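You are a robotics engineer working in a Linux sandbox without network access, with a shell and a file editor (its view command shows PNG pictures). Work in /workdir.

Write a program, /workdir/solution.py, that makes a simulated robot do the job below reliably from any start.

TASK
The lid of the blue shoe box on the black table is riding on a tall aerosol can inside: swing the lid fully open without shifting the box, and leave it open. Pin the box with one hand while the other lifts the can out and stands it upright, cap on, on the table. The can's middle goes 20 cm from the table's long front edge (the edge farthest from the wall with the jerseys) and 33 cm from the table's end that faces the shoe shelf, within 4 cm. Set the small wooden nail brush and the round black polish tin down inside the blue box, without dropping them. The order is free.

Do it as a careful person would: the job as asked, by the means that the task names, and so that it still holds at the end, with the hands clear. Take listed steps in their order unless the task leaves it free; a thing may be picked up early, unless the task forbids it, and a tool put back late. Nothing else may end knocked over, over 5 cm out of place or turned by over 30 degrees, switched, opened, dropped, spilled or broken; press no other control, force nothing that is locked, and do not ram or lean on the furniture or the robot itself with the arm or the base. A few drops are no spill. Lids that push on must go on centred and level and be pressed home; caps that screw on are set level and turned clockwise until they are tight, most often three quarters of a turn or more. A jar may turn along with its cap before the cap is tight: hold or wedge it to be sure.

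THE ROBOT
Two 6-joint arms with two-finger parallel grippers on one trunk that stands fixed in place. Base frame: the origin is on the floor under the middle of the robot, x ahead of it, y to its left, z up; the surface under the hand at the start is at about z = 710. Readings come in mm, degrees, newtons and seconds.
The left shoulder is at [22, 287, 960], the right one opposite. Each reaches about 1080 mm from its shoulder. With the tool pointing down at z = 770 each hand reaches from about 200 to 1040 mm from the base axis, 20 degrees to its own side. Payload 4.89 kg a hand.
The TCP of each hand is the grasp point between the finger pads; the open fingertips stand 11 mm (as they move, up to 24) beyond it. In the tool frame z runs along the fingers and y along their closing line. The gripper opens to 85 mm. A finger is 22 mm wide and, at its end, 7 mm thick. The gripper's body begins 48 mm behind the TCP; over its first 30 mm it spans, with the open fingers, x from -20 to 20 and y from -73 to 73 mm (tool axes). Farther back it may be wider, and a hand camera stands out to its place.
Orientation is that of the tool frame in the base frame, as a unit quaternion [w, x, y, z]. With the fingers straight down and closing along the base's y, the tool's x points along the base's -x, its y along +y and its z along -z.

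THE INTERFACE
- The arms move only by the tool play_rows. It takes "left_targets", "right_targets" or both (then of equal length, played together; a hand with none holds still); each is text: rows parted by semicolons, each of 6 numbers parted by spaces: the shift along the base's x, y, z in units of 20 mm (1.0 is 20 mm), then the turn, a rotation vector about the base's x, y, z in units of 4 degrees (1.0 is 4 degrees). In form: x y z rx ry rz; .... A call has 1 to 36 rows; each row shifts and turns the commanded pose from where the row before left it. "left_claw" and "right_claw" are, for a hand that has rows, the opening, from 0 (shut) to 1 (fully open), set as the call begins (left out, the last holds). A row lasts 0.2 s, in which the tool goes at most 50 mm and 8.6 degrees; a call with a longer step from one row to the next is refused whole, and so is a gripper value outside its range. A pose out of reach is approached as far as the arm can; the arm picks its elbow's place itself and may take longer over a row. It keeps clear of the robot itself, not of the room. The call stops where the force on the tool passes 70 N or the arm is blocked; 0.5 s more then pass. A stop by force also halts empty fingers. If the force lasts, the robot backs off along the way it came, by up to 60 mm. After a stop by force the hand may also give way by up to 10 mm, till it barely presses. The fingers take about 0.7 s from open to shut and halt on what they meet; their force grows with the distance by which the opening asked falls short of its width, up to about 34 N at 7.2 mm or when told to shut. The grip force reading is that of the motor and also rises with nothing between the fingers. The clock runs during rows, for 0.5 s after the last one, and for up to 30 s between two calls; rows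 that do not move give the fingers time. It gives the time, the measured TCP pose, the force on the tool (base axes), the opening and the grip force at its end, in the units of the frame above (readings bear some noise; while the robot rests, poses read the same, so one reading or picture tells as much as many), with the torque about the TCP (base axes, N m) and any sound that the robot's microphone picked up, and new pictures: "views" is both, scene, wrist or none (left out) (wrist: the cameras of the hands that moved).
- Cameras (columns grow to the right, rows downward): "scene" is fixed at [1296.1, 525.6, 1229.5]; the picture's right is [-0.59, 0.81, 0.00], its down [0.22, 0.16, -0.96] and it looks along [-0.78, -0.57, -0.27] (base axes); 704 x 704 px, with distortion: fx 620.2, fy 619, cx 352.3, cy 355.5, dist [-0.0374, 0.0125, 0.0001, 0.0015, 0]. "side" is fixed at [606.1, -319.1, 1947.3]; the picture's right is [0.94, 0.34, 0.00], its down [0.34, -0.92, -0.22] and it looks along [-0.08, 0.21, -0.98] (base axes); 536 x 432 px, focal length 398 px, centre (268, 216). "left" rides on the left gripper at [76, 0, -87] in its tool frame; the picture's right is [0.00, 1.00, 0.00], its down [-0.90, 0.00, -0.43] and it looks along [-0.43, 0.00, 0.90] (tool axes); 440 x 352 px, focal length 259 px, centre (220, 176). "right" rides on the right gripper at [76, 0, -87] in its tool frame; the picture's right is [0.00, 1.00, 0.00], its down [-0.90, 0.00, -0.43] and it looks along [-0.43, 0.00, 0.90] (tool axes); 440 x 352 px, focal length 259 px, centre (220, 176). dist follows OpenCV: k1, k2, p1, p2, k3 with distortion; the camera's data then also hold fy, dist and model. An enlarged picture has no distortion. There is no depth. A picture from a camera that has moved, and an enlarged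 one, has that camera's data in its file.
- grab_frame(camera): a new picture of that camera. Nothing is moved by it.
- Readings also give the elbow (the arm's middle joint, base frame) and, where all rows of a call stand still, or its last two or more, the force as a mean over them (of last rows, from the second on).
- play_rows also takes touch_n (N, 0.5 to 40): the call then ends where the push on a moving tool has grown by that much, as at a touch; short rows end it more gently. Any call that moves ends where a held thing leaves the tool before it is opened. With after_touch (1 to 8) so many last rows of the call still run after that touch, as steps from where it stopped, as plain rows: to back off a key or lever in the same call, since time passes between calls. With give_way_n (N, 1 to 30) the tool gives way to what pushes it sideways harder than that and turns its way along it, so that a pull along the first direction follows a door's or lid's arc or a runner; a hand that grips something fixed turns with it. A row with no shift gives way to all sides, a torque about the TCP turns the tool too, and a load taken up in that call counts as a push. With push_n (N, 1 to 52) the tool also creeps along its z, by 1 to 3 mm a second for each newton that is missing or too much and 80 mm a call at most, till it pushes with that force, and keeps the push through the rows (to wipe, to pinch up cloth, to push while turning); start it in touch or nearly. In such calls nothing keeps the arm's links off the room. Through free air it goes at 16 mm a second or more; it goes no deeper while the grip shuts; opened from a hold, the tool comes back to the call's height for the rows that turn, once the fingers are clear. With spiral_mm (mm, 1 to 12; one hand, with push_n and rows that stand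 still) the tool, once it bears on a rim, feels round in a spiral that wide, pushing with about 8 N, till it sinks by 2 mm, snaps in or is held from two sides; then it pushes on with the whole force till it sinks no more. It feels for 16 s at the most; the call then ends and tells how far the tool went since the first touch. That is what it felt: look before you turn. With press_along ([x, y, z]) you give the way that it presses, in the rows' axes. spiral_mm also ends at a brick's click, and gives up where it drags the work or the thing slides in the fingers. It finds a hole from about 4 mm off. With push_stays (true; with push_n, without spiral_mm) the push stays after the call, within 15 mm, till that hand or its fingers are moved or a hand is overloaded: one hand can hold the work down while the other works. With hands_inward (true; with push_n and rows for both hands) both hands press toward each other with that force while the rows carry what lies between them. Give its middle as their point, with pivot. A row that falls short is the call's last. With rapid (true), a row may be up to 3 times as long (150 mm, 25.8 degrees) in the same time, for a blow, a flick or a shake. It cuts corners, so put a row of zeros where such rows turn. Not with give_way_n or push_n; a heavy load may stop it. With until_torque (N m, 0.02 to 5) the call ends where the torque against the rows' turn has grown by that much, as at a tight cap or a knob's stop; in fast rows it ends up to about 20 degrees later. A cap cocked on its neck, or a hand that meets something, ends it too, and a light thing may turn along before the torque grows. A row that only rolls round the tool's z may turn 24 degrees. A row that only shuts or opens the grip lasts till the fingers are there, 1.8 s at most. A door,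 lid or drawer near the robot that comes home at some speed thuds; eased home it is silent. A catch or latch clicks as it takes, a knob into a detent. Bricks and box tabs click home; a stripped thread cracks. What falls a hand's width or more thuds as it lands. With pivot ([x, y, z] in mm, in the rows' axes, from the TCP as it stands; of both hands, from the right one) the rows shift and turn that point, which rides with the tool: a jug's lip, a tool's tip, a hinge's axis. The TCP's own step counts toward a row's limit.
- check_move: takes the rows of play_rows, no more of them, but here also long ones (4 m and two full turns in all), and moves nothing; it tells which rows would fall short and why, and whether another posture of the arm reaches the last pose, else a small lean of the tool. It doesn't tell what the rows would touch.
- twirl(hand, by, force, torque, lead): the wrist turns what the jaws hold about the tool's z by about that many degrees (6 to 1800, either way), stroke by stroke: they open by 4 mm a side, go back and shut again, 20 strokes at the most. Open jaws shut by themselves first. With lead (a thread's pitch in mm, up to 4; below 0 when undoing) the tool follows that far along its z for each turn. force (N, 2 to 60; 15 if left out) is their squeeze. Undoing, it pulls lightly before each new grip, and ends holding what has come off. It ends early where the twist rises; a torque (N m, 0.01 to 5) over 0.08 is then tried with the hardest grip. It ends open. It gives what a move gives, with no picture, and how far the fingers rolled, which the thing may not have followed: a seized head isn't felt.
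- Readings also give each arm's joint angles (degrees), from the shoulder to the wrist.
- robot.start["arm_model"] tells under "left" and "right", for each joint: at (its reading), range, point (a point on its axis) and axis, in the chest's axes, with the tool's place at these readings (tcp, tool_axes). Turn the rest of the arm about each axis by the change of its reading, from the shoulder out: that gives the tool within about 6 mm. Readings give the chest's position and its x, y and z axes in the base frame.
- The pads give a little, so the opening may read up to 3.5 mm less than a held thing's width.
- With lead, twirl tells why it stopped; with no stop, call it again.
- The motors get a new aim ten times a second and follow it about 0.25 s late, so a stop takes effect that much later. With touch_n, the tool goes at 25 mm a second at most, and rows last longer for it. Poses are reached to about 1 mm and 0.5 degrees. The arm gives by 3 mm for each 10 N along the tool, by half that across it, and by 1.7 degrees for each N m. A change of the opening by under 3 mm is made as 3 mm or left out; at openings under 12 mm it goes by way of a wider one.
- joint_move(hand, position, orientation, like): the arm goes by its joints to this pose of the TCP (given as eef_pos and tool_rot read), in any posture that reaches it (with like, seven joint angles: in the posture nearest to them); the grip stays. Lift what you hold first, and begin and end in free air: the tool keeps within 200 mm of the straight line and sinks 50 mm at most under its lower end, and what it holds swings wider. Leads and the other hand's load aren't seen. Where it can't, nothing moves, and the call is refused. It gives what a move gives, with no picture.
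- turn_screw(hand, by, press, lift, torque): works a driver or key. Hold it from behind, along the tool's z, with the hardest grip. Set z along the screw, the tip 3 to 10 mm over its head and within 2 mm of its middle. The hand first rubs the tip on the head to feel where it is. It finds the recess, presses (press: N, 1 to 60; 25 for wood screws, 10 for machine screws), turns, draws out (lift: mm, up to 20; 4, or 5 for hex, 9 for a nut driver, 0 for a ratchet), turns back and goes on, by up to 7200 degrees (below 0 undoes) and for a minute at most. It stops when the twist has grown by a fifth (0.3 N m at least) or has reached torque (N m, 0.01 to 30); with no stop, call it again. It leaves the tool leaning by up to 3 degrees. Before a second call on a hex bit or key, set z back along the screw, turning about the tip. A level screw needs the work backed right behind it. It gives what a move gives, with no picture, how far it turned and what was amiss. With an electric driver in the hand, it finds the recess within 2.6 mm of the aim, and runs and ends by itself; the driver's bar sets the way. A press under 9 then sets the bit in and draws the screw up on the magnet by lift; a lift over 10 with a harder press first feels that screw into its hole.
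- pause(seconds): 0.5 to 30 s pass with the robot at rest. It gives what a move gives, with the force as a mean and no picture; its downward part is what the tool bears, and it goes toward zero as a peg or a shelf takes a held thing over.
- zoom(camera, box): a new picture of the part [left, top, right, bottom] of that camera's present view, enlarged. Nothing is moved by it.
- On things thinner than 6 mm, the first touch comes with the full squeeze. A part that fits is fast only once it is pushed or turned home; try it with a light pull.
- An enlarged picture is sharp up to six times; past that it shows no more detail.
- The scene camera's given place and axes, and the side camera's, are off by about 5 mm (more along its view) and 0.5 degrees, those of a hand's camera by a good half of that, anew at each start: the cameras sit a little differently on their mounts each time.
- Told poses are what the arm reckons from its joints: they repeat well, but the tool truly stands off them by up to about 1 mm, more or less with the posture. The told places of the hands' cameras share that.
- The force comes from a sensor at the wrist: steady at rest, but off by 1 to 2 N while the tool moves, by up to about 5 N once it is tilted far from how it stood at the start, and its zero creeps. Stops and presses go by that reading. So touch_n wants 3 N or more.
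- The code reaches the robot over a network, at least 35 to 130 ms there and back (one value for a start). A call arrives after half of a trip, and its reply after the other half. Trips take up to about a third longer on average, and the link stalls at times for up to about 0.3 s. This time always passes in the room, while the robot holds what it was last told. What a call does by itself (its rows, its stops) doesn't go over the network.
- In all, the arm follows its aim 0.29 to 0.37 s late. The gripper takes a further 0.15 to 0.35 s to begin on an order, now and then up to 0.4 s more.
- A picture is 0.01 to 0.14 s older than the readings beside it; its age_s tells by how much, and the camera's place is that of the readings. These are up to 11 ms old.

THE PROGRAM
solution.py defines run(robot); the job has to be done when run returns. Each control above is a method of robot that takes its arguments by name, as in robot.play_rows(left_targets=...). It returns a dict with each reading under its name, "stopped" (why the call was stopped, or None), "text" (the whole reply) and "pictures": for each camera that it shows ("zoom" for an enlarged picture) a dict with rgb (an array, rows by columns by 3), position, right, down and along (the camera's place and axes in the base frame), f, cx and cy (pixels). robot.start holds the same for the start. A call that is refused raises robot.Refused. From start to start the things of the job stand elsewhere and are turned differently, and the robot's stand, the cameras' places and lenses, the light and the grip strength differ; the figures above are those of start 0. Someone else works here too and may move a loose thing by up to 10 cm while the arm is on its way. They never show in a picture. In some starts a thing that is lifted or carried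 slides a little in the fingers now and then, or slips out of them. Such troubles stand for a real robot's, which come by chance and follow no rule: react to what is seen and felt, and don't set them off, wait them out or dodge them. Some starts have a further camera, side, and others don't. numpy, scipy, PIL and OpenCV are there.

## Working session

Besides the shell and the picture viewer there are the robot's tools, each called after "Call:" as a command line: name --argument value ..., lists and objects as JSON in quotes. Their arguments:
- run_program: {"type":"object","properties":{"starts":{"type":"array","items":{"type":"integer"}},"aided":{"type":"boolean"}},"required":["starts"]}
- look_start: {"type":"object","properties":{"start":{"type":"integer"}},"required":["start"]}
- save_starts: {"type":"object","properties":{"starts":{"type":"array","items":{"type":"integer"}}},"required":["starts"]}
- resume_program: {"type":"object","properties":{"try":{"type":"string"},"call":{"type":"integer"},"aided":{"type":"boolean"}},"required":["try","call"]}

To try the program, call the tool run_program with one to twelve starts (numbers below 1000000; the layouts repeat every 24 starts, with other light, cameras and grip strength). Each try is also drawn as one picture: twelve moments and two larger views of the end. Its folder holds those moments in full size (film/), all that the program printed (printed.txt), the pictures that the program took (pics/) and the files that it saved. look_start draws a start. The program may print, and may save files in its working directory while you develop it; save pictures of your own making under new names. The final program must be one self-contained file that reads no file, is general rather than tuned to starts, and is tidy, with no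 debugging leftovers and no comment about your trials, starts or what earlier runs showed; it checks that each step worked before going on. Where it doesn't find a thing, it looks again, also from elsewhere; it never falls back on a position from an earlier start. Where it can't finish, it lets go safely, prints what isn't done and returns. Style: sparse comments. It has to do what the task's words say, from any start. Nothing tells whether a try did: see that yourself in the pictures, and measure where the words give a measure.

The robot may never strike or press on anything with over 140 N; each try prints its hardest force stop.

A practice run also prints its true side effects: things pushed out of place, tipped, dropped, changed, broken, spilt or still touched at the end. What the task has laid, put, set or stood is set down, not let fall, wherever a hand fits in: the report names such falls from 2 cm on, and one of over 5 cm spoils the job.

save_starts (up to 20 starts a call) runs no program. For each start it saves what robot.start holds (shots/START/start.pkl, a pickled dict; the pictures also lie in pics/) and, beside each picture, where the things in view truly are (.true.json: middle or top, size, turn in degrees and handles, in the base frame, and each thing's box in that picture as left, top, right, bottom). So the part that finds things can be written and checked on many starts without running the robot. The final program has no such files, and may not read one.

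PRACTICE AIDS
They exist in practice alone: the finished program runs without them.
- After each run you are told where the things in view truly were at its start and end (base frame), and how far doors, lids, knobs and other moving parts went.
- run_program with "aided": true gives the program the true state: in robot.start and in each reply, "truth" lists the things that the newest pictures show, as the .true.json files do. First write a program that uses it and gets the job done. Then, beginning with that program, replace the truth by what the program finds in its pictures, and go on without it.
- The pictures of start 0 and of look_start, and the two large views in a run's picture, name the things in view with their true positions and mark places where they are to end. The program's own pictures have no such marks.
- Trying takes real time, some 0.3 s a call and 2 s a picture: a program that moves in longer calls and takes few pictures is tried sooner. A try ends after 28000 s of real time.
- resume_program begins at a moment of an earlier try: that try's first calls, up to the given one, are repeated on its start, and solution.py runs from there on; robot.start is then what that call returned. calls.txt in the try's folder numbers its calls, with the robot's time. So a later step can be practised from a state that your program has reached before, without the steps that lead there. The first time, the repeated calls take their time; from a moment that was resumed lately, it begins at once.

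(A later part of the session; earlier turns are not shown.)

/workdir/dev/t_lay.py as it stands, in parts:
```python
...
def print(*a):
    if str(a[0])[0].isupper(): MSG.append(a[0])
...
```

Call:
run_program --starts '[9612,9613,9614,9615,9616,9617,9618,9619,9620,9621,9622,9623]'

```text
start 9612: the program ran to its end; ended at 253 s after 93 calls; force stops 0; side effects: none; picture: runs/026_start9612/film.png
truly, at the start (base frame, mm): shoe box lid middle [691.0, 40.0, 896.0], turned to 33.3 degrees (shut 0.0, open 165.0); shoe box middle [687.0, 39.0, 769.0], turned -158.0 degrees; air freshener can middle [627.0, 15.0, 810.0], turned -68.0 degrees; black table middle [1065.0, 0.0, 355.0], turned -90.0 degrees; nail brush middle [880.0, -261.0, 727.0], turned -141.0 degrees; blue shoe box top [687.0, 39.0, 713.0], turned -158.0 degrees; sealed tin of shoe polish middle [710.0, -287.0, 721.0], turned 79.0 degrees; lid middle [627.0, 15.0, 903.0], turned -68.0 degrees
truly, at the end (base frame, mm): shoe box lid middle [906.0, 126.0, 867.0], turned to 165.0 degrees (shut 0.0, open 165.0); shoe box middle [687.0, 39.0, 769.0], turned -158.0 degrees; air freshener can middle [607.0, 325.0, 807.0], turned -98.0 degrees; black table middle [1065.0, 0.0, 355.0], turned -90.0 degrees; nail brush middle [662.0, 105.0, 730.0], turned -30.0 degrees; blue shoe box top [687.0, 39.0, 713.0], turned -158.0 degrees; sealed tin of shoe polish middle [711.0, -25.0, 724.0], turned 50.0 degrees; lid middle [607.0, 325.0, 900.0], turned -98.0 degrees
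truly, parts that move: shoe box lid turns from 0 (shut) to 165 (open) degrees: 33.3 at the start, 33.3 to 165 on the way, 165 at the end; shoe box lid turns from 0 (shut) to 165 (open) degrees: 111.6 at the start, 111.6 to 165 on the way, 165 at the end; shoe box lid turns from 0 (shut) to 165 (open) degrees: -0 at the start, -0 to -0 on the way, -0 at the end; front short carton flap turns from 0 (shut) to 160 (open) degrees: -0 at the start, -0 to -0 on the way, -0 at the end; left long carton flap turns from 0 (shut) to 160 (open) degrees: 0 at the start, 0 to 0 on the way, 0 at the end; right long carton flap turns from 0 (shut) to 160 (open) degrees: 0 at the start, 0 to 0 on the way, 0 at the end

start 9613: the program ran to its end; ended at 255 s after 94 calls; force stops 0; side effects: none; picture: runs/026_start9613/film.png
truly, at the start (base frame, mm): shoe box lid middle [691.0, 58.0, 896.0], turned to 33.3 degrees (shut 0.0, open 165.0); shoe box middle [695.0, 58.0, 769.0], turned -2.0 degrees; air freshener can middle [760.0, 55.0, 810.0], turned 88.0 degrees; black table middle [965.0, 0.0, 355.0], turned -90.0 degrees; nail brush middle [580.0, -218.0, 727.0], turned -169.0 degrees; blue shoe box top [695.0, 58.0, 713.0], turned -2.0 degrees; sealed tin of shoe polish middle [718.0, -184.0, 721.0], turned -100.0 degrees
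truly, at the end (base frame, mm): shoe box lid middle [460.0, 66.0, 867.0], turned to 165.0 degrees (shut 0.0, open 165.0); shoe box middle [695.0, 58.0, 769.0], turned -2.0 degrees; air freshener can middle [513.0, 327.0, 807.0], turned 88.0 degrees; black table middle [965.0, 0.0, 355.0], turned -90.0 degrees; nail brush middle [698.0, 130.0, 730.0], turned -120.0 degrees; blue shoe box top [695.0, 58.0, 713.0], turned -2.0 degrees; sealed tin of shoe polish middle [693.0, -12.0, 724.0], turned 155.0 degrees; lid middle [513.0, 327.0, 900.0], turned 88.0 degrees
truly, parts that move: shoe box lid turns from 0 (shut) to 165 (open) degrees: 33.3 at the start, 33.3 to 165 on the way, 165 at the end; shoe box lid turns from 0 (shut) to 165 (open) degrees: 33.3 at the start, 33.3 to 165 on the way, 165 at the end; shoe box lid turns from 0 (shut) to 165 (open) degrees: -0 at the start, -0 to -0 on the way, -0 at the end; front short carton flap turns from 0 (shut) to 160 (open) degrees: -0 at the start, -0 to -0 on the way, -0 at the end; left long carton flap turns from 0 (shut) to 160 (open) degrees: 0 at the start, 0 to 0 on the way, 0 at the end; right long carton flap turns from 0 (shut) to 160 (open) degrees: 0 at the start, 0 to 0 on the way, 0 at the end

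start 9614: the program ran to its end; ended at 306 s after 115 calls; force stops 0; side effects: none; picture: runs/026_start9614/film.png
truly, at the start (base frame, mm): shoe box lid middle [715.0, 28.0, 896.0], turned to 33.3 degrees (shut 0.0, open 165.0); shoe box middle [711.0, 29.0, 769.0], turned 172.0 degrees; air freshener can middle [647.0, 38.0, 810.0], turned -98.0 degrees; black table middle [1015.0, 0.0, 355.0], turned -90.0 degrees; nail brush middle [849.0, -251.0, 727.0], turned 95.0 degrees; blue shoe box top [711.0, 29.0, 713.0], turned 172.0 degrees; sealed tin of shoe polish middle [685.0, -423.0, 721.0], turned -132.0 degrees
truly, at the end (base frame, mm): shoe box lid middle [941.0, -5.0, 875.0], turned to 161.5 degrees (shut 0.0, open 165.0); shoe box middle [711.0, 28.0, 769.0], turned 172.0 degrees; air freshener can middle [557.0, 325.0, 807.0], turned -98.0 degrees; black table middle [1015.0, 0.0, 355.0], turned -90.0 degrees; nail brush middle [701.0, -44.0, 730.0], turned -60.0 degrees; blue shoe box top [711.0, 28.0, 713.0], turned 172.0 degrees; sealed tin of shoe polish middle [721.0, 97.0, 724.0], turned -87.0 degrees; lid middle [557.0, 325.0, 900.0], turned -98.0 degrees
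truly, parts that move: shoe box lid turns from 0 (shut) to 165 (open) degrees: 33.3 at the start, 33.3 to 161.5 on the way, 161.5 at the end; front short carton flap turns from 0 (shut) to 160 (open) degrees: -0 at the start, -0 to -0 on the way, -0 at the end; left long carton flap turns from 0 (shut) to 160 (open) degrees: 0 at the start, 0 to 0.1 on the way, 0.1 at the end; right long carton flap turns from 0 (shut) to 160 (open) degrees: 0 at the start, 0 to 0 on the way, 0 at the end; shoe box lid turns from 0 (shut) to 165 (open) degrees: 33.3 at the start, 33.3 to 129.7 on the way, 129.7 at the end; shoe box lid turns from 0 (shut) to 165 (open) degrees: -0 at the start, -0 to -0 on the way, -0 at the end; shoe box lid turns from 0 (shut) to 165 (open) degrees: 161.5 at the start, 161.4 to 161.5 on the way, 161.5 at the end

start 9615: the program ran to its end; ended at 252 s after 93 calls; force stops 0; side effects: none; picture: runs/026_start9615/film.png
truly, at the start (base frame, mm): shoe box lid middle [759.0, -33.0, 896.0], turned to 33.3 degrees (shut 0.0, open 165.0); shoe box middle [763.0, -32.0, 769.0], turned 19.0 degrees; air freshener can middle [824.0, -11.0, 810.0], turned 109.0 degrees; black table middle [1065.0, 0.0, 355.0], turned -90.0 degrees; nail brush middle [863.0, -311.0, 727.0], turned 176.0 degrees; blue shoe box top [763.0, -32.0, 713.0], turned 19.0 degrees; sealed tin of shoe polish middle [675.0, -370.0, 721.0], turned -129.0 degrees
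truly, at the end (base frame, mm): shoe box lid middle [541.0, -109.0, 867.0], turned to 165.0 degrees (shut 0.0, open 165.0); shoe box middle [763.0, -32.0, 769.0], turned 19.0 degrees; air freshener can middle [608.0, 326.0, 807.0], turned 94.0 degrees; black table middle [1065.0, 0.0, 355.0], turned -90.0 degrees; nail brush middle [740.0, 36.0, 730.0], turned -105.0 degrees; blue shoe box top [763.0, -32.0, 713.0], turned 19.0 degrees; sealed tin of shoe polish middle [787.0, -100.0, 724.0], turned -174.0 degrees; lid middle [608.0, 326.0, 900.0], turned 94.0 degrees
truly, parts that move: shoe box lid turns from 0 (shut) to 165 (open) degrees: 33.3 at the start, 33.3 to 165 on the way, 165 at the end; front short carton flap turns from 0 (shut) to 160 (open) degrees: -0 at the start, -0 to -0 on the way, -0 at the end; left long carton flap turns from 0 (shut) to 160 (open) degrees: 0 at the start, 0 to 0 on the way, 0 at the end; right long carton flap turns from 0 (shut) to 160 (open) degrees: 0 at the start, 0 to 0 on the way, 0 at the end; shoe box lid turns from 0 (shut) to 165 (open) degrees: 165 at the start, 165 to 165 on the way, 165 at the end; shoe box lid turns from 0 (shut) to 165 (open) degrees: -0 at the start, -0 to -0 on the way, -0 at the end

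start 9616: the program ran to its end; ended at 249 s after 93 calls; force stops 0; side effects: none; picture: runs/026_start9616/film.png
truly, at the start (base frame, mm): shoe box lid middle [693.0, 69.0, 896.0], turned to 33.3 degrees (shut 0.0, open 165.0); shoe box middle [690.0, 71.0, 769.0], turned 149.0 degrees; air freshener can middle [634.0, 104.0, 810.0], turned -121.0 degrees; black table middle [1015.0, 0.0, 355.0], turned -90.0 degrees; nail brush middle [629.0, -214.0, 727.0], turned 165.0 degrees; sealed tin of shoe polish middle [692.0, -386.0, 721.0], turned -135.0 degrees; lid middle [634.0, 104.0, 903.0], turned -121.0 degrees
truly, at the end (base frame, mm): shoe box lid middle [892.0, -49.0, 867.0], turned to 165.0 degrees (shut 0.0, open 165.0); shoe box middle [690.0, 72.0, 769.0], turned 149.0 degrees; air freshener can middle [561.0, 327.0, 807.0], turned -121.0 degrees; black table middle [1015.0, 0.0, 355.0], turned -90.0 degrees; nail brush middle [727.0, 130.0, 730.0], turned -165.0 degrees; blue shoe box top [690.0, 72.0, 713.0], turned 149.0 degrees; sealed tin of shoe polish middle [657.0, 13.0, 724.0], turned 135.0 degrees; lid middle [561.0, 327.0, 900.0], turned -121.0 degrees
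truly, parts that move: shoe box lid turns from 0 (shut) to 165 (open) degrees: 33.3 at the start, 33.3 to 165 on the way, 165 at the end; front short carton flap turns from 0 (shut) to 160 (open) degrees: -0 at the start, -0 to -0 on the way, -0 at the end; left long carton flap turns from 0 (shut) to 160 (open) degrees: 0 at the start, 0 to 0 on the way, 0 at the end; right long carton flap turns from 0 (shut) to 160 (open) degrees: 0 at the start, 0 to 0 on the way, 0 at the end; shoe box lid turns from 0 (shut) to 165 (open) degrees: 164.7 at the start, 164.7 to 164.7 on the way, 164.7 at the end; shoe box lid turns from 0 (shut) to 165 (open) degrees: -0 at the start, -0 to -0 on the way, -0 at the end; shoe box lid turns from 0 (shut) to 165 (open) degrees: 165 at the start, 165 to 165 on the way, 165 at the end

start 9617: the program ran to its end; ended at 297 s after 114 calls; force stops 0; side effects: none; picture: runs/026_start9617/film.png
truly, at the start (base frame, mm): shoe box lid middle [620.0, 35.0, 896.0], turned to 33.3 degrees (shut 0.0, open 165.0); shoe box middle [622.0, 39.0, 769.0], turned 62.0 degrees; air freshener can middle [653.0, 96.0, 810.0], turned 152.0 degrees; black table middle [1015.0, -50.0, 355.0], turned -90.0 degrees; nail brush middle [796.0, -281.0, 727.0], turned 81.0 degrees; blue shoe box top [622.0, 39.0, 713.0], turned 62.0 degrees; sealed tin of shoe polish middle [707.0, -294.0, 721.0], turned 62.0 degrees; lid middle [653.0, 96.0, 903.0], turned 152.0 degrees
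truly, at the end (base frame, mm): shoe box lid middle [511.0, -168.0, 867.0], turned to 165.0 degrees (shut 0.0, open 165.0); shoe box middle [622.0, 39.0, 769.0], turned 62.0 degrees; air freshener can middle [557.0, 275.0, 807.0], turned 152.0 degrees; black table middle [1015.0, -50.0, 355.0], turned -90.0 degrees; nail brush middle [559.0, 73.0, 730.0], turned 120.0 degrees; blue shoe box top [622.0, 39.0, 713.0], turned 62.0 degrees; sealed tin of shoe polish middle [684.0, 5.0, 724.0], turned 64.0 degrees; lid middle [557.0, 275.0, 900.0], turned 152.0 degrees
truly, parts that move: shoe box lid turns from 0 (shut) to 165 (open) degrees: 33.3 at the start, 33.3 to 165 on the way, 165 at the end; left long carton flap turns from 0 (shut) to 160 (open) degrees: 0 at the start, 0 to 0 on the way, 0 at the end; right long carton flap turns from 0 (shut) to 160 (open) degrees: 0 at the start, 0 to 0 on the way, 0 at the end; shoe box lid turns from 0 (shut) to 165 (open) degrees: 165 at the start, 165 to 165 on the way, 165 at the end; shoe box lid turns from 0 (shut) to 165 (open) degrees: -0 at the start, -0 to -0 on the way, -0 at the end; front short carton flap turns from 0 (shut) to 160 (open) degrees: -0 at the start, -0 to -0 on the way, -0 at the end

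start 9618: the program ran to its end; ended at 251 s after 94 calls; force stops 0; side effects: none; picture: runs/026_start9618/film.png
truly, at the start (base frame, mm): shoe box lid middle [662.0, 109.0, 896.0], turned to 33.3 degrees (shut 0.0, open 165.0); shoe box middle [666.0, 108.0, 769.0], turned -19.0 degrees; air freshener can middle [728.0, 87.0, 810.0], turned 71.0 degrees; black table middle [1015.0, 50.0, 355.0], turned -90.0 degrees; nail brush middle [833.0, -203.0, 727.0], turned -97.0 degrees; blue shoe box top [666.0, 108.0, 713.0], turned -19.0 degrees; sealed tin of shoe polish middle [661.0, -234.0, 721.0], turned 7.0 degrees; lid middle [728.0, 87.0, 903.0], turned 71.0 degrees
truly, at the end (base frame, mm): shoe box lid middle [443.0, 183.0, 867.0], turned to 165.0 degrees (shut 0.0, open 165.0); shoe box middle [666.0, 108.0, 769.0], turned -19.0 degrees; air freshener can middle [558.0, 380.0, 807.0], turned 71.0 degrees; black table middle [1015.0, 50.0, 355.0], turned -90.0 degrees; nail brush middle [723.0, 164.0, 730.0], turned -75.0 degrees; blue shoe box top [666.0, 108.0, 713.0], turned -19.0 degrees; sealed tin of shoe polish middle [644.0, 40.0, 724.0], turned -67.0 degrees; lid middle [558.0, 380.0, 900.0], turned 71.0 degrees
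truly, parts that move: shoe box lid turns from 0 (shut) to 165 (open) degrees: 33.3 at the start, 33.3 to 165 on the way, 165 at the end; shoe box lid turns from 0 (shut) to 165 (open) degrees: 33.3 at the start, 33.3 to 165 on the way, 165 at the end; shoe box lid turns from 0 (shut) to 165 (open) degrees: -0 at the start, -0 to -0 on the way, -0 at the end; front short carton flap turns from 0 (shut) to 160 (open) degrees: -0 at the start, -0 to -0 on the way, -0 at the end; left long carton flap turns from 0 (shut) to 160 (open) degrees: 0 at the start, 0 to 0 on the way, 0 at the end; right long carton flap turns from 0 (shut) to 160 (open) degrees: 0 at the start, 0 to 0 on the way, 0 at the end

start 9619: the program ran to its end; ended at 303 s after 110 calls; force stops 0; side effects: none; picture: runs/026_start9619/film.png
truly, at the start (base frame, mm): shoe box lid middle [668.0, 81.0, 896.0], turned to 33.3 degrees (shut 0.0, open 165.0); shoe box middle [670.0, 84.0, 769.0], turned 57.0 degrees; air freshener can middle [706.0, 138.0, 810.0], turned 147.0 degrees; black table middle [1065.0, 50.0, 355.0], turned -90.0 degrees; nail brush middle [815.0, -379.0, 727.0], turned 92.0 degrees; blue shoe box top [670.0, 84.0, 713.0], turned 57.0 degrees; sealed tin of shoe polish middle [688.0, -212.0, 721.0], turned 67.0 degrees
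truly, at the end (base frame, mm): shoe box lid middle [541.0, -113.0, 867.0], turned to 165.0 degrees (shut 0.0, open 165.0); shoe box middle [670.0, 84.0, 769.0], turned 57.0 degrees; air freshener can middle [607.0, 376.0, 807.0], turned 147.0 degrees; black table middle [1065.0, 50.0, 355.0], turned -90.0 degrees; nail brush middle [608.0, 125.0, 730.0], turned -60.0 degrees; blue shoe box top [670.0, 84.0, 713.0], turned 57.0 degrees; sealed tin of shoe polish middle [732.0, 46.0, 724.0], turned 67.0 degrees; lid middle [607.0, 376.0, 900.0], turned 147.0 degrees
truly, parts that move: shoe box lid turns from 0 (shut) to 165 (open) degrees: 33.3 at the start, 33.3 to 165 on the way, 165 at the end; front short carton flap turns from 0 (shut) to 160 (open) degrees: -0 at the start, -0 to -0 on the way, -0 at the end; left long carton flap turns from 0 (shut) to 160 (open) degrees: 0 at the start, 0 to 0 on the way, 0 at the end; shoe box lid turns from 0 (shut) to 165 (open) degrees: 165 at the start, 165 to 165 on the way, 165 at the end; shoe box lid turns from 0 (shut) to 165 (open) degrees: -0 at the start, -0 to -0 on the way, -0 at the end; right long carton flap turns from 0 (shut) to 160 (open) degrees: 0 at the start, 0 to 0 on the way, 0 at the end

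start 9620: the program ran to its end; ended at 290 s after 111 calls; force stops 0; side effects: none; picture: runs/026_start9620/film.png
truly, at the start (base frame, mm): shoe box lid middle [651.0, 38.0, 896.0], turned to 33.3 degrees (shut 0.0, open 165.0); shoe box middle [648.0, 40.0, 769.0], turned 154.0 degrees; air freshener can middle [590.0, 69.0, 810.0], turned -116.0 degrees; black table middle [1015.0, 0.0, 355.0], turned -90.0 degrees; nail brush middle [692.0, -235.0, 727.0], turned 14.0 degrees; sealed tin of shoe polish middle [623.0, -389.0, 721.0], turned -98.0 degrees; lid middle [590.0, 69.0, 903.0], turned -116.0 degrees
truly, at the end (base frame, mm): shoe box lid middle [859.0, -65.0, 867.0], turned to 165.0 degrees (shut 0.0, open 165.0); shoe box middle [648.0, 40.0, 769.0], turned 154.0 degrees; air freshener can middle [559.0, 332.0, 807.0], turned -101.0 degrees; black table middle [1015.0, 0.0, 355.0], turned -90.0 degrees; nail brush middle [617.0, -20.0, 730.0], turned -75.0 degrees; blue shoe box top [648.0, 40.0, 713.0], turned 154.0 degrees; sealed tin of shoe polish middle [678.0, 103.0, 724.0], turned -68.0 degrees; lid middle [559.0, 332.0, 900.0], turned -101.0 degrees
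truly, parts that move: shoe box lid turns from 0 (shut) to 165 (open) degrees: 33.3 at the start, 33.3 to 165 on the way, 165 at the end; front short carton flap turns from 0 (shut) to 160 (open) degrees: -0 at the start, -0 to -0 on the way, -0 at the end; right long carton flap turns from 0 (shut) to 160 (open) degrees: 0 at the start, 0 to 0 on the way, 0 at the end; left long carton flap turns from 0 (shut) to 160 (open) degrees: 0 at the start, 0 to 0 on the way, 0 at the end; shoe box lid turns from 0 (shut) to 165 (open) degrees: 165 at the start, 165 to 165 on the way, 165 at the end; shoe box lid turns from 0 (shut) to 165 (open) degrees: -0 at the start, -0 to -0 on the way, -0 at the end

start 9621: the program ran to its end; ended at 261 s after 94 calls; force stops 0; side effects: none; picture: runs/026_start9621/film.png
truly, at the start (base frame, mm): shoe box lid middle [672.0, -68.0, 896.0], turned to 33.3 degrees (shut 0.0, open 165.0); shoe box middle [673.0, -72.0, 769.0], turned -80.0 degrees; air freshener can middle [685.0, -136.0, 810.0], turned 10.0 degrees; black table middle [1065.0, -50.0, 355.0], turned -90.0 degrees; nail brush middle [750.0, -288.0, 727.0], turned 28.0 degrees; blue shoe box top [673.0, -72.0, 713.0], turned -80.0 degrees; sealed tin of shoe polish middle [695.0, -381.0, 721.0], turned -87.0 degrees; lid middle [685.0, -136.0, 903.0], turned 10.0 degrees
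truly, at the end (base frame, mm): shoe box lid middle [632.0, 159.0, 867.0], turned to 165.0 degrees (shut 0.0, open 165.0); shoe box middle [673.0, -72.0, 769.0], turned -80.0 degrees; air freshener can middle [605.0, 304.0, 807.0], turned 26.0 degrees; black table middle [1065.0, -50.0, 355.0], turned -90.0 degrees; nail brush middle [604.0, -84.0, 730.0], turned 150.0 degrees; blue shoe box top [673.0, -72.0, 713.0], turned -80.0 degrees; sealed tin of shoe polish middle [741.0, -59.0, 724.0], turned -132.0 degrees; lid middle [605.0, 304.0, 900.0], turned 26.0 degrees
truly, parts that move: shoe box lid turns from 0 (shut) to 165 (open) degrees: 33.3 at the start, 33.3 to 165 on the way, 165 at the end; front short carton flap turns from 0 (shut) to 160 (open) degrees: -0 at the start, -0 to -0 on the way, -0 at the end; left long carton flap turns from 0 (shut) to 160 (open) degrees: 0 at the start, 0 to 0 on the way, 0 at the end; right long carton flap turns from 0 (shut) to 160 (open) degrees: 0 at the start, 0 to 0 on the way, 0 at the end

start 9622: the program ran to its end; ended at 253 s after 93 calls; force stops 0; side effects: none; picture: runs/026_start9622/film.png
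truly, at the start (base frame, mm): shoe box lid middle [686.0, 32.0, 896.0], turned to 33.3 degrees (shut 0.0, open 165.0); shoe box middle [690.0, 32.0, 769.0], turned -3.0 degrees; air freshener can middle [755.0, 29.0, 810.0], turned 87.0 degrees; black table middle [1015.0, 0.0, 355.0], turned -90.0 degrees; nail brush middle [811.0, -252.0, 727.0], turned -72.0 degrees; sealed tin of shoe polish middle [723.0, -352.0, 721.0], turned -92.0 degrees
truly, at the end (base frame, mm): shoe box lid middle [455.0, 43.0, 867.0], turned to 165.0 degrees (shut 0.0, open 165.0); shoe box middle [690.0, 32.0, 769.0], turned -3.0 degrees; air freshener can middle [558.0, 328.0, 807.0], turned 87.0 degrees; black table middle [1015.0, 0.0, 355.0], turned -90.0 degrees; nail brush middle [691.0, 104.0, 730.0], turned -45.0 degrees; blue shoe box top [690.0, 32.0, 713.0], turned -3.0 degrees; sealed tin of shoe polish middle [688.0, -41.0, 724.0], turned -153.0 degrees; lid middle [558.0, 328.0, 900.0], turned 87.0 degrees
truly, parts that move: shoe box lid turns from 0 (shut) to 165 (open) degrees: 33.3 at the start, 33.3 to 165 on the way, 165 at the end; shoe box lid turns from 0 (shut) to 165 (open) degrees: 33.3 at the start, 33.3 to 165 on the way, 165 at the end; shoe box lid turns from 0 (shut) to 165 (open) degrees: -0 at the start, -0 to -0 on the way, -0 at the end; front short carton flap turns from 0 (shut) to 160 (open) degrees: -0 at the start, -0 to -0 on the way, -0 at the end; left long carton flap turns from 0 (shut) to 160 (open) degrees: 0 at the start, 0 to 0 on the way, 0 at the end; right long carton flap turns from 0 (shut) to 160 (open) degrees: 0 at the start, 0 to 0 on the way, 0 at the end

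start 9623: the program ran to its end; ended at 251 s after 93 calls; force stops 0; side effects: none; picture: runs/026_start9623/film.png
truly, at the start (base frame, mm): shoe box lid middle [672.0, -33.0, 896.0], turned to 33.3 degrees (shut 0.0, open 165.0); shoe box middle [676.0, -33.0, 769.0], turned -3.0 degrees; air freshener can middle [741.0, -37.0, 810.0], turned 87.0 degrees; black table middle [1015.0, 0.0, 355.0], turned -90.0 degrees; nail brush middle [721.0, -386.0, 727.0], turned -161.0 degrees; blue shoe box top [676.0, -33.0, 713.0], turned -3.0 degrees; sealed tin of shoe polish middle [678.0, -268.0, 721.0], turned -164.0 degrees
truly, at the end (base frame, mm): shoe box lid middle [442.0, -19.0, 867.0], turned to 165.0 degrees (shut 0.0, open 165.0); shoe box middle [676.0, -33.0, 769.0], turned -3.0 degrees; air freshener can middle [562.0, 330.0, 807.0], turned 86.0 degrees; black table middle [1015.0, 0.0, 355.0], turned -90.0 degrees; nail brush middle [681.0, 38.0, 730.0], turned -120.0 degrees; blue shoe box top [676.0, -33.0, 713.0], turned -3.0 degrees; sealed tin of shoe polish middle [671.0, -106.0, 724.0], turned 31.0 degrees; lid middle [562.0, 330.0, 900.0], turned 86.0 degrees
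truly, parts that move: shoe box lid turns from 0 (shut) to 165 (open) degrees: 33.3 at the start, 33.3 to 165 on the way, 165 at the end; shoe box lid turns from 0 (shut) to 165 (open) degrees: 33.3 at the start, 33.3 to 33.3 on the way, 33.3 at the end; shoe box lid turns from 0 (shut) to 165 (open) degrees: -0 at the start, -0 to -0 on the way, -0 at the end; front short carton flap turns from 0 (shut) to 160 (open) degrees: -0 at the start, -0 to -0 on the way, -0 at the end; shoe box lid turns from 0 (shut) to 165 (open) degrees: 165 at the start, 165 to 165 on the way, 165 at the end; left long carton flap turns from 0 (shut) to 160 (open) degrees: 0 at the start, 0 to 0 on the way, 0 at the end; right long carton flap turns from 0 (shut) to 160 (open) degrees: 0 at the start, 0 to 0 on the way, 0 at the end
```

```bash
cd /workdir; md5sum solution.py runs/026_start9623/solution.py runs/025_start9600/solution.py; for d in runs/026_*; do echo "$d: $(cat $d/printed.txt | tr '\n' '|')"; done; python3 - <<'EOF'
import numpy as np
# start: table, box0, box1, yaw, can, brush, tin, lid
R={9600:((1015,-50),(667,14),(669,13),109,(560,277),(599,-13),(732,34),165),
9601:((1015,-50),(613,-30),(614,-30),75,(560,277),(543,-9),(682,-48),165),
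9602:((1015,50),(686,86),(686,86),151,(558,376),(718,144),(652,29),165),
9603:((1065,-50),(696,8),(696,8),6,(607,276),(690,80),(703,-63),165),
9604:((1015,0),(696,77),(696,77),79,(557,322),(626,89),(763,61),165),
9605:((1015,-50),(638,45),(638,45),14,(558,275),(622,117),(656,-24),165),
9606:((965,0),(604,63),(604,63),174,(510,325),(597,-5),(610,132),165),
9607:((1065,50),(710,148),(710,148),168,(606,373),(718,182),(695,79),165),
9608:((1065,0),(736,37),(736,37),-162,(607,325),(716,105),(758,-29),165),
9609:((1015,0),(661,105),(661,105),3,(561,328),(658,176),(666,35),165),
9610:((1015,-50),(710,3),(710,3),-166,(561,277),(694,73),(726,-65),165),
9611:((1015,0),(625,52),(625,52),-17,(559,328),(605,-15),(647,120),165),
9612:((1065,0),(687,39),(687,39),-158,(607,325),(662,105),(711,-25),165),
9613:((965,0),(695,58),(695,58),-2,(513,327),(698,130),(693,-12),165),
9614:((1015,0),(711,29),(711,28),172,(557,325),(701,-44),(721,97),161.5),
9615:((1065,0),(763,-32),(763,-32),19,(608,326),(740,36),(787,-100),165),
9616:((1015,0),(690,71),(690,72),149,(561,327),(727,130),(657,13),165),
9617:((1015,-50),(622,39),(622,39),62,(557,275),(559,73),(684,5),165),
9618:((1015,50),(666,108),(666,108),-19,(558,380),(723,164),(644,40),165),
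9619:((1065,50),(670,84),(670,84),57,(607,376),(608,125),(732,46),165),
9620:((1015,0),(648,40),(648,40),154,(559,332),(617,-20),(678,103),165),
9621:((1065,-50),(673,-72),(673,-72),-80,(605,304),(604,-84),(741,-59),165),
9622:((1015,0),(690,32),(690,32),-3,(558,328),(691,104),(688,-41),165),
9623:((1015,0),(676,-33),(676,-33),-3,(562,330),(681,38),(671,-106),165)}
for s,(t,b0,b1,yaw,can,br,tin,lid) in R.items():
    g=np.array(t)+(-456,328); c,sn=np.cos(np.radians(yaw)),np.sin(np.radians(yaw)); A=np.array([[c,sn],[-sn,c]])
    print(s,'can off %.0f'%np.linalg.norm(can-g),'box %.1f'%np.linalg.norm(np.subtract(b1,b0)),'brush',(A@np.subtract(br,b1)).round(),'tin',(A@np.subtract(tin,b1)).round(),'lid',lid)
EOF
```

```text
deb994352cb969d9c28732aa1fcd7896  solution.py
deb994352cb969d9c28732aa1fcd7896  runs/026_start9623/solution.py
deb994352cb969d9c28732aa1fcd7896  runs/025_start9600/solution.py
runs/026_start9612: 
runs/026_start9613: 
runs/026_start9614: 
runs/026_start9615: 
runs/026_start9616: 
runs/026_start9617: 
runs/026_start9618: 
runs/026_start9619: 
runs/026_start9620: 
runs/026_start9621: 
runs/026_start9622: 
runs/026_start9623: 
9600 can off 1 box 2.2 brush [-2. 75.] tin [ -1. -66.] lid 165
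9601 can off 1 box 1.0 brush [ 2. 74.] tin [  0. -70.] lid 165
9602 can off 2 box 0.0 brush [  0. -66.] tin [ 2. 66.] lid 165
9603 can off 3 box 0.0 brush [ 2. 72.] tin [ -0. -71.] lid 165
9604 can off 6 box 0.0 brush [-2. 71.] tin [ -3. -69.] lid 165
9605 can off 3 box 0.0 brush [ 2. 74.] tin [  1. -71.] lid 165
9606 can off 3 box 0.0 brush [-0. 68.] tin [  1. -69.] lid 165
9607 can off 6 box 0.0 brush [ -1. -35.] tin [ 0. 71.] lid 165
9608 can off 4 box 0.0 brush [ -2. -71.] tin [-1. 70.] lid 165
9609 can off 2 box 0.0 brush [ 1. 71.] tin [  1. -70.] lid 165
9610 can off 2 box 0.0 brush [ -1. -72.] tin [ 1. 70.] lid 165
9611 can off 0 box 0.0 brush [  0. -70.] tin [ 1. 71.] lid 165
9612 can off 4 box 0.0 brush [ -2. -71.] tin [ 2. 68.] lid 165
9613 can off 4 box 0.0 brush [ 0. 72.] tin [  0. -70.] lid 165
9614 can off 4 box 1.0 brush [-0. 73.] tin [ -0. -70.] lid 161.5
9615 can off 2 box 0.0 brush [ 0. 72.] tin [  1. -72.] lid 165
9616 can off 2 box 1.0 brush [ -2. -69.] tin [-2. 68.] lid 165
9617 can off 4 box 0.0 brush [ 0. 72.] tin [ -1. -71.] lid 165
9618 can off 2 box 0.0 brush [36. 72.] tin [  1. -71.] lid 165
9619 can off 3 box 0.0 brush [ 1. 74.] tin [  2. -73.] lid 165
9620 can off 4 box 0.0 brush [ 2. 68.] tin [  1. -70.] lid 165
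9621 can off 26 box 0.0 brush [ -0. -70.] tin [-1. 69.] lid 165
9622 can off 1 box 0.0 brush [-3. 72.] tin [  2. -73.] lid 165
9623 can off 4 box 0.0 brush [ 1. 71.] tin [ -1. -73.] lid 165
```

View /workdir/runs/026_start9614/film.png

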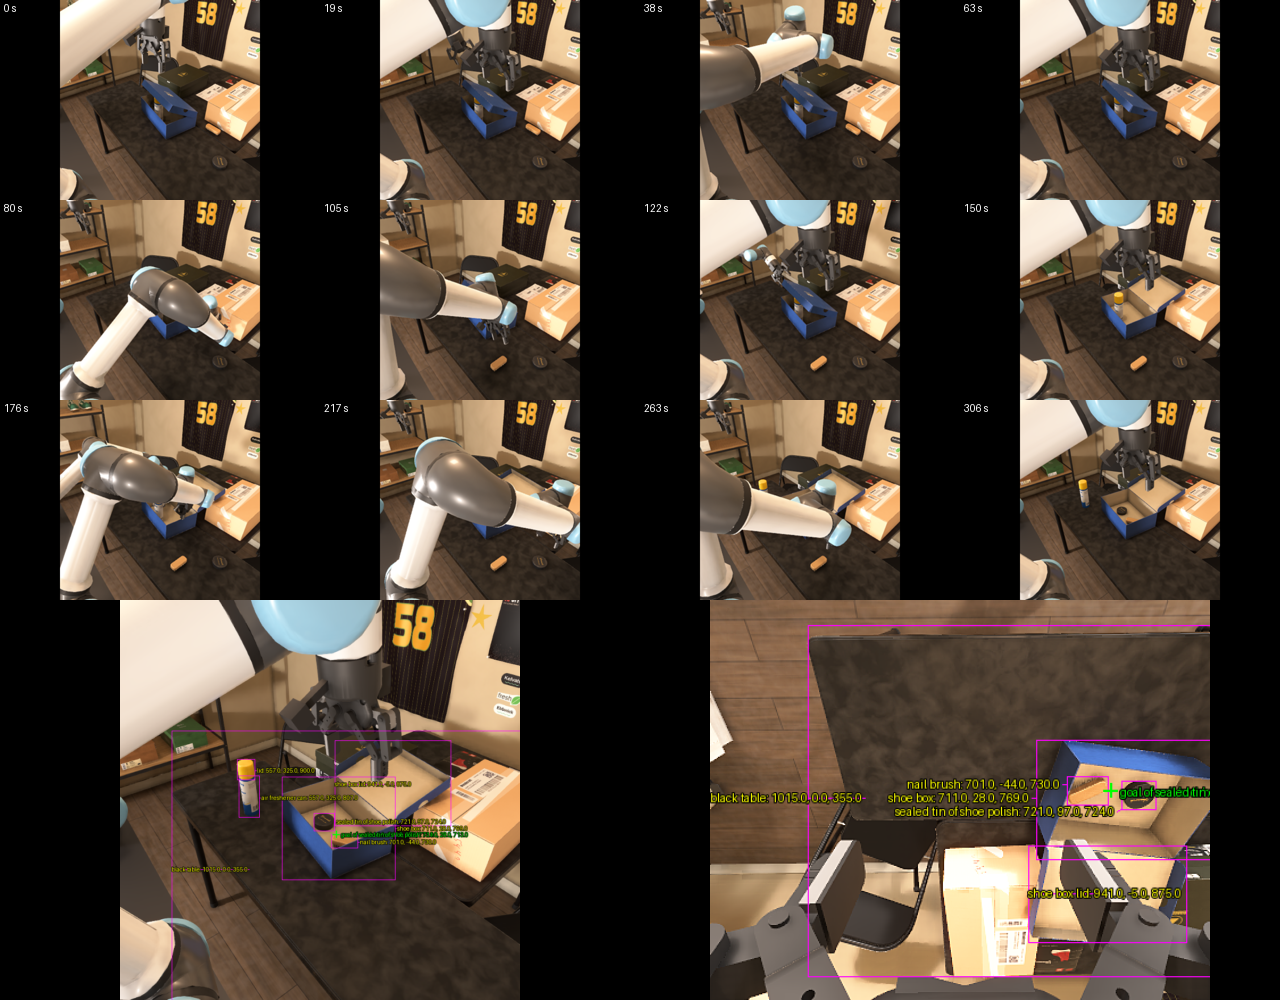

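View /workdir/runs/026_start9621/film.png

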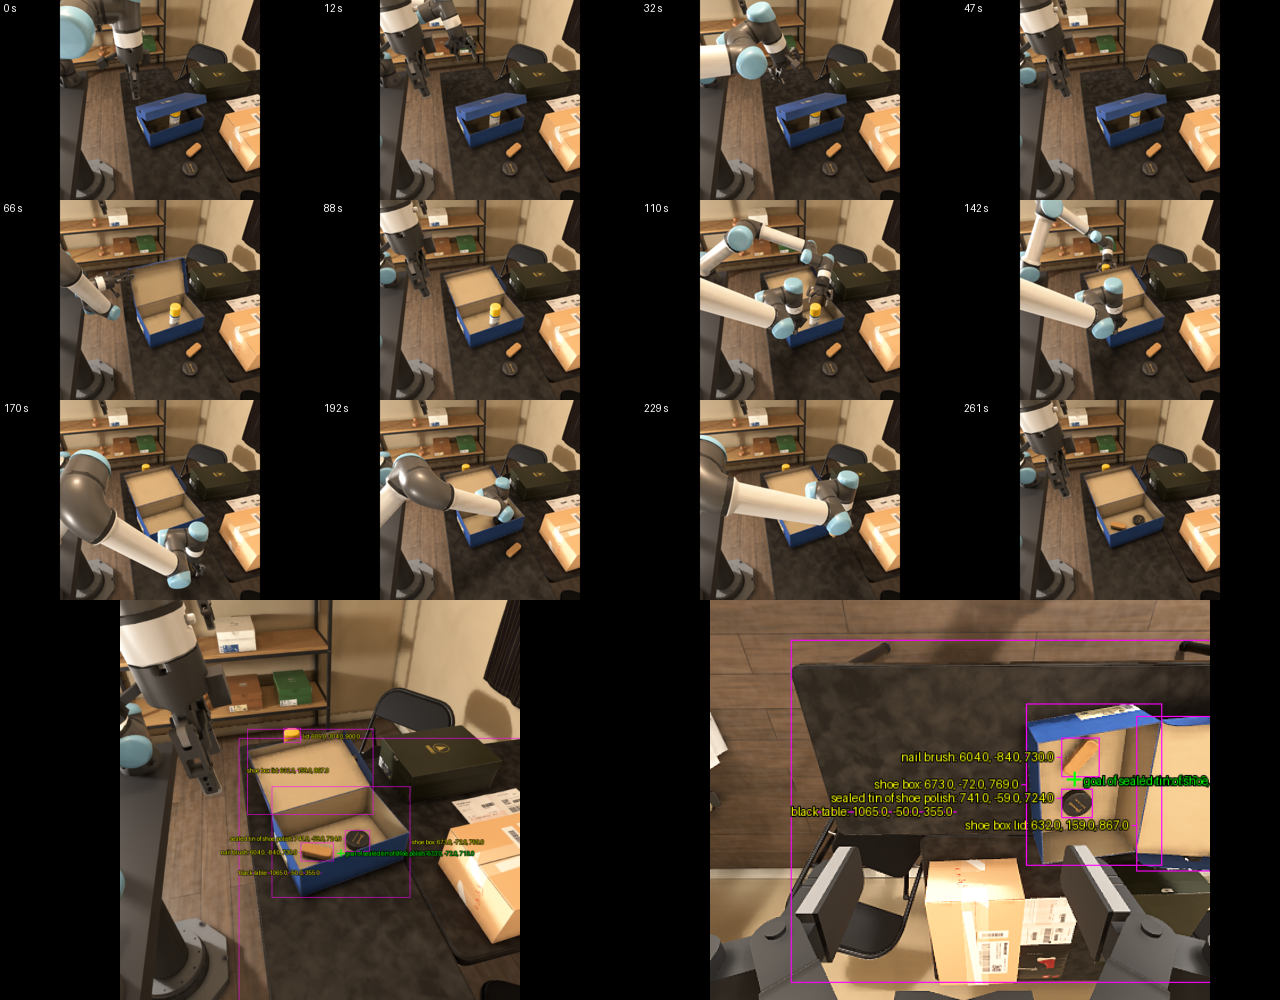

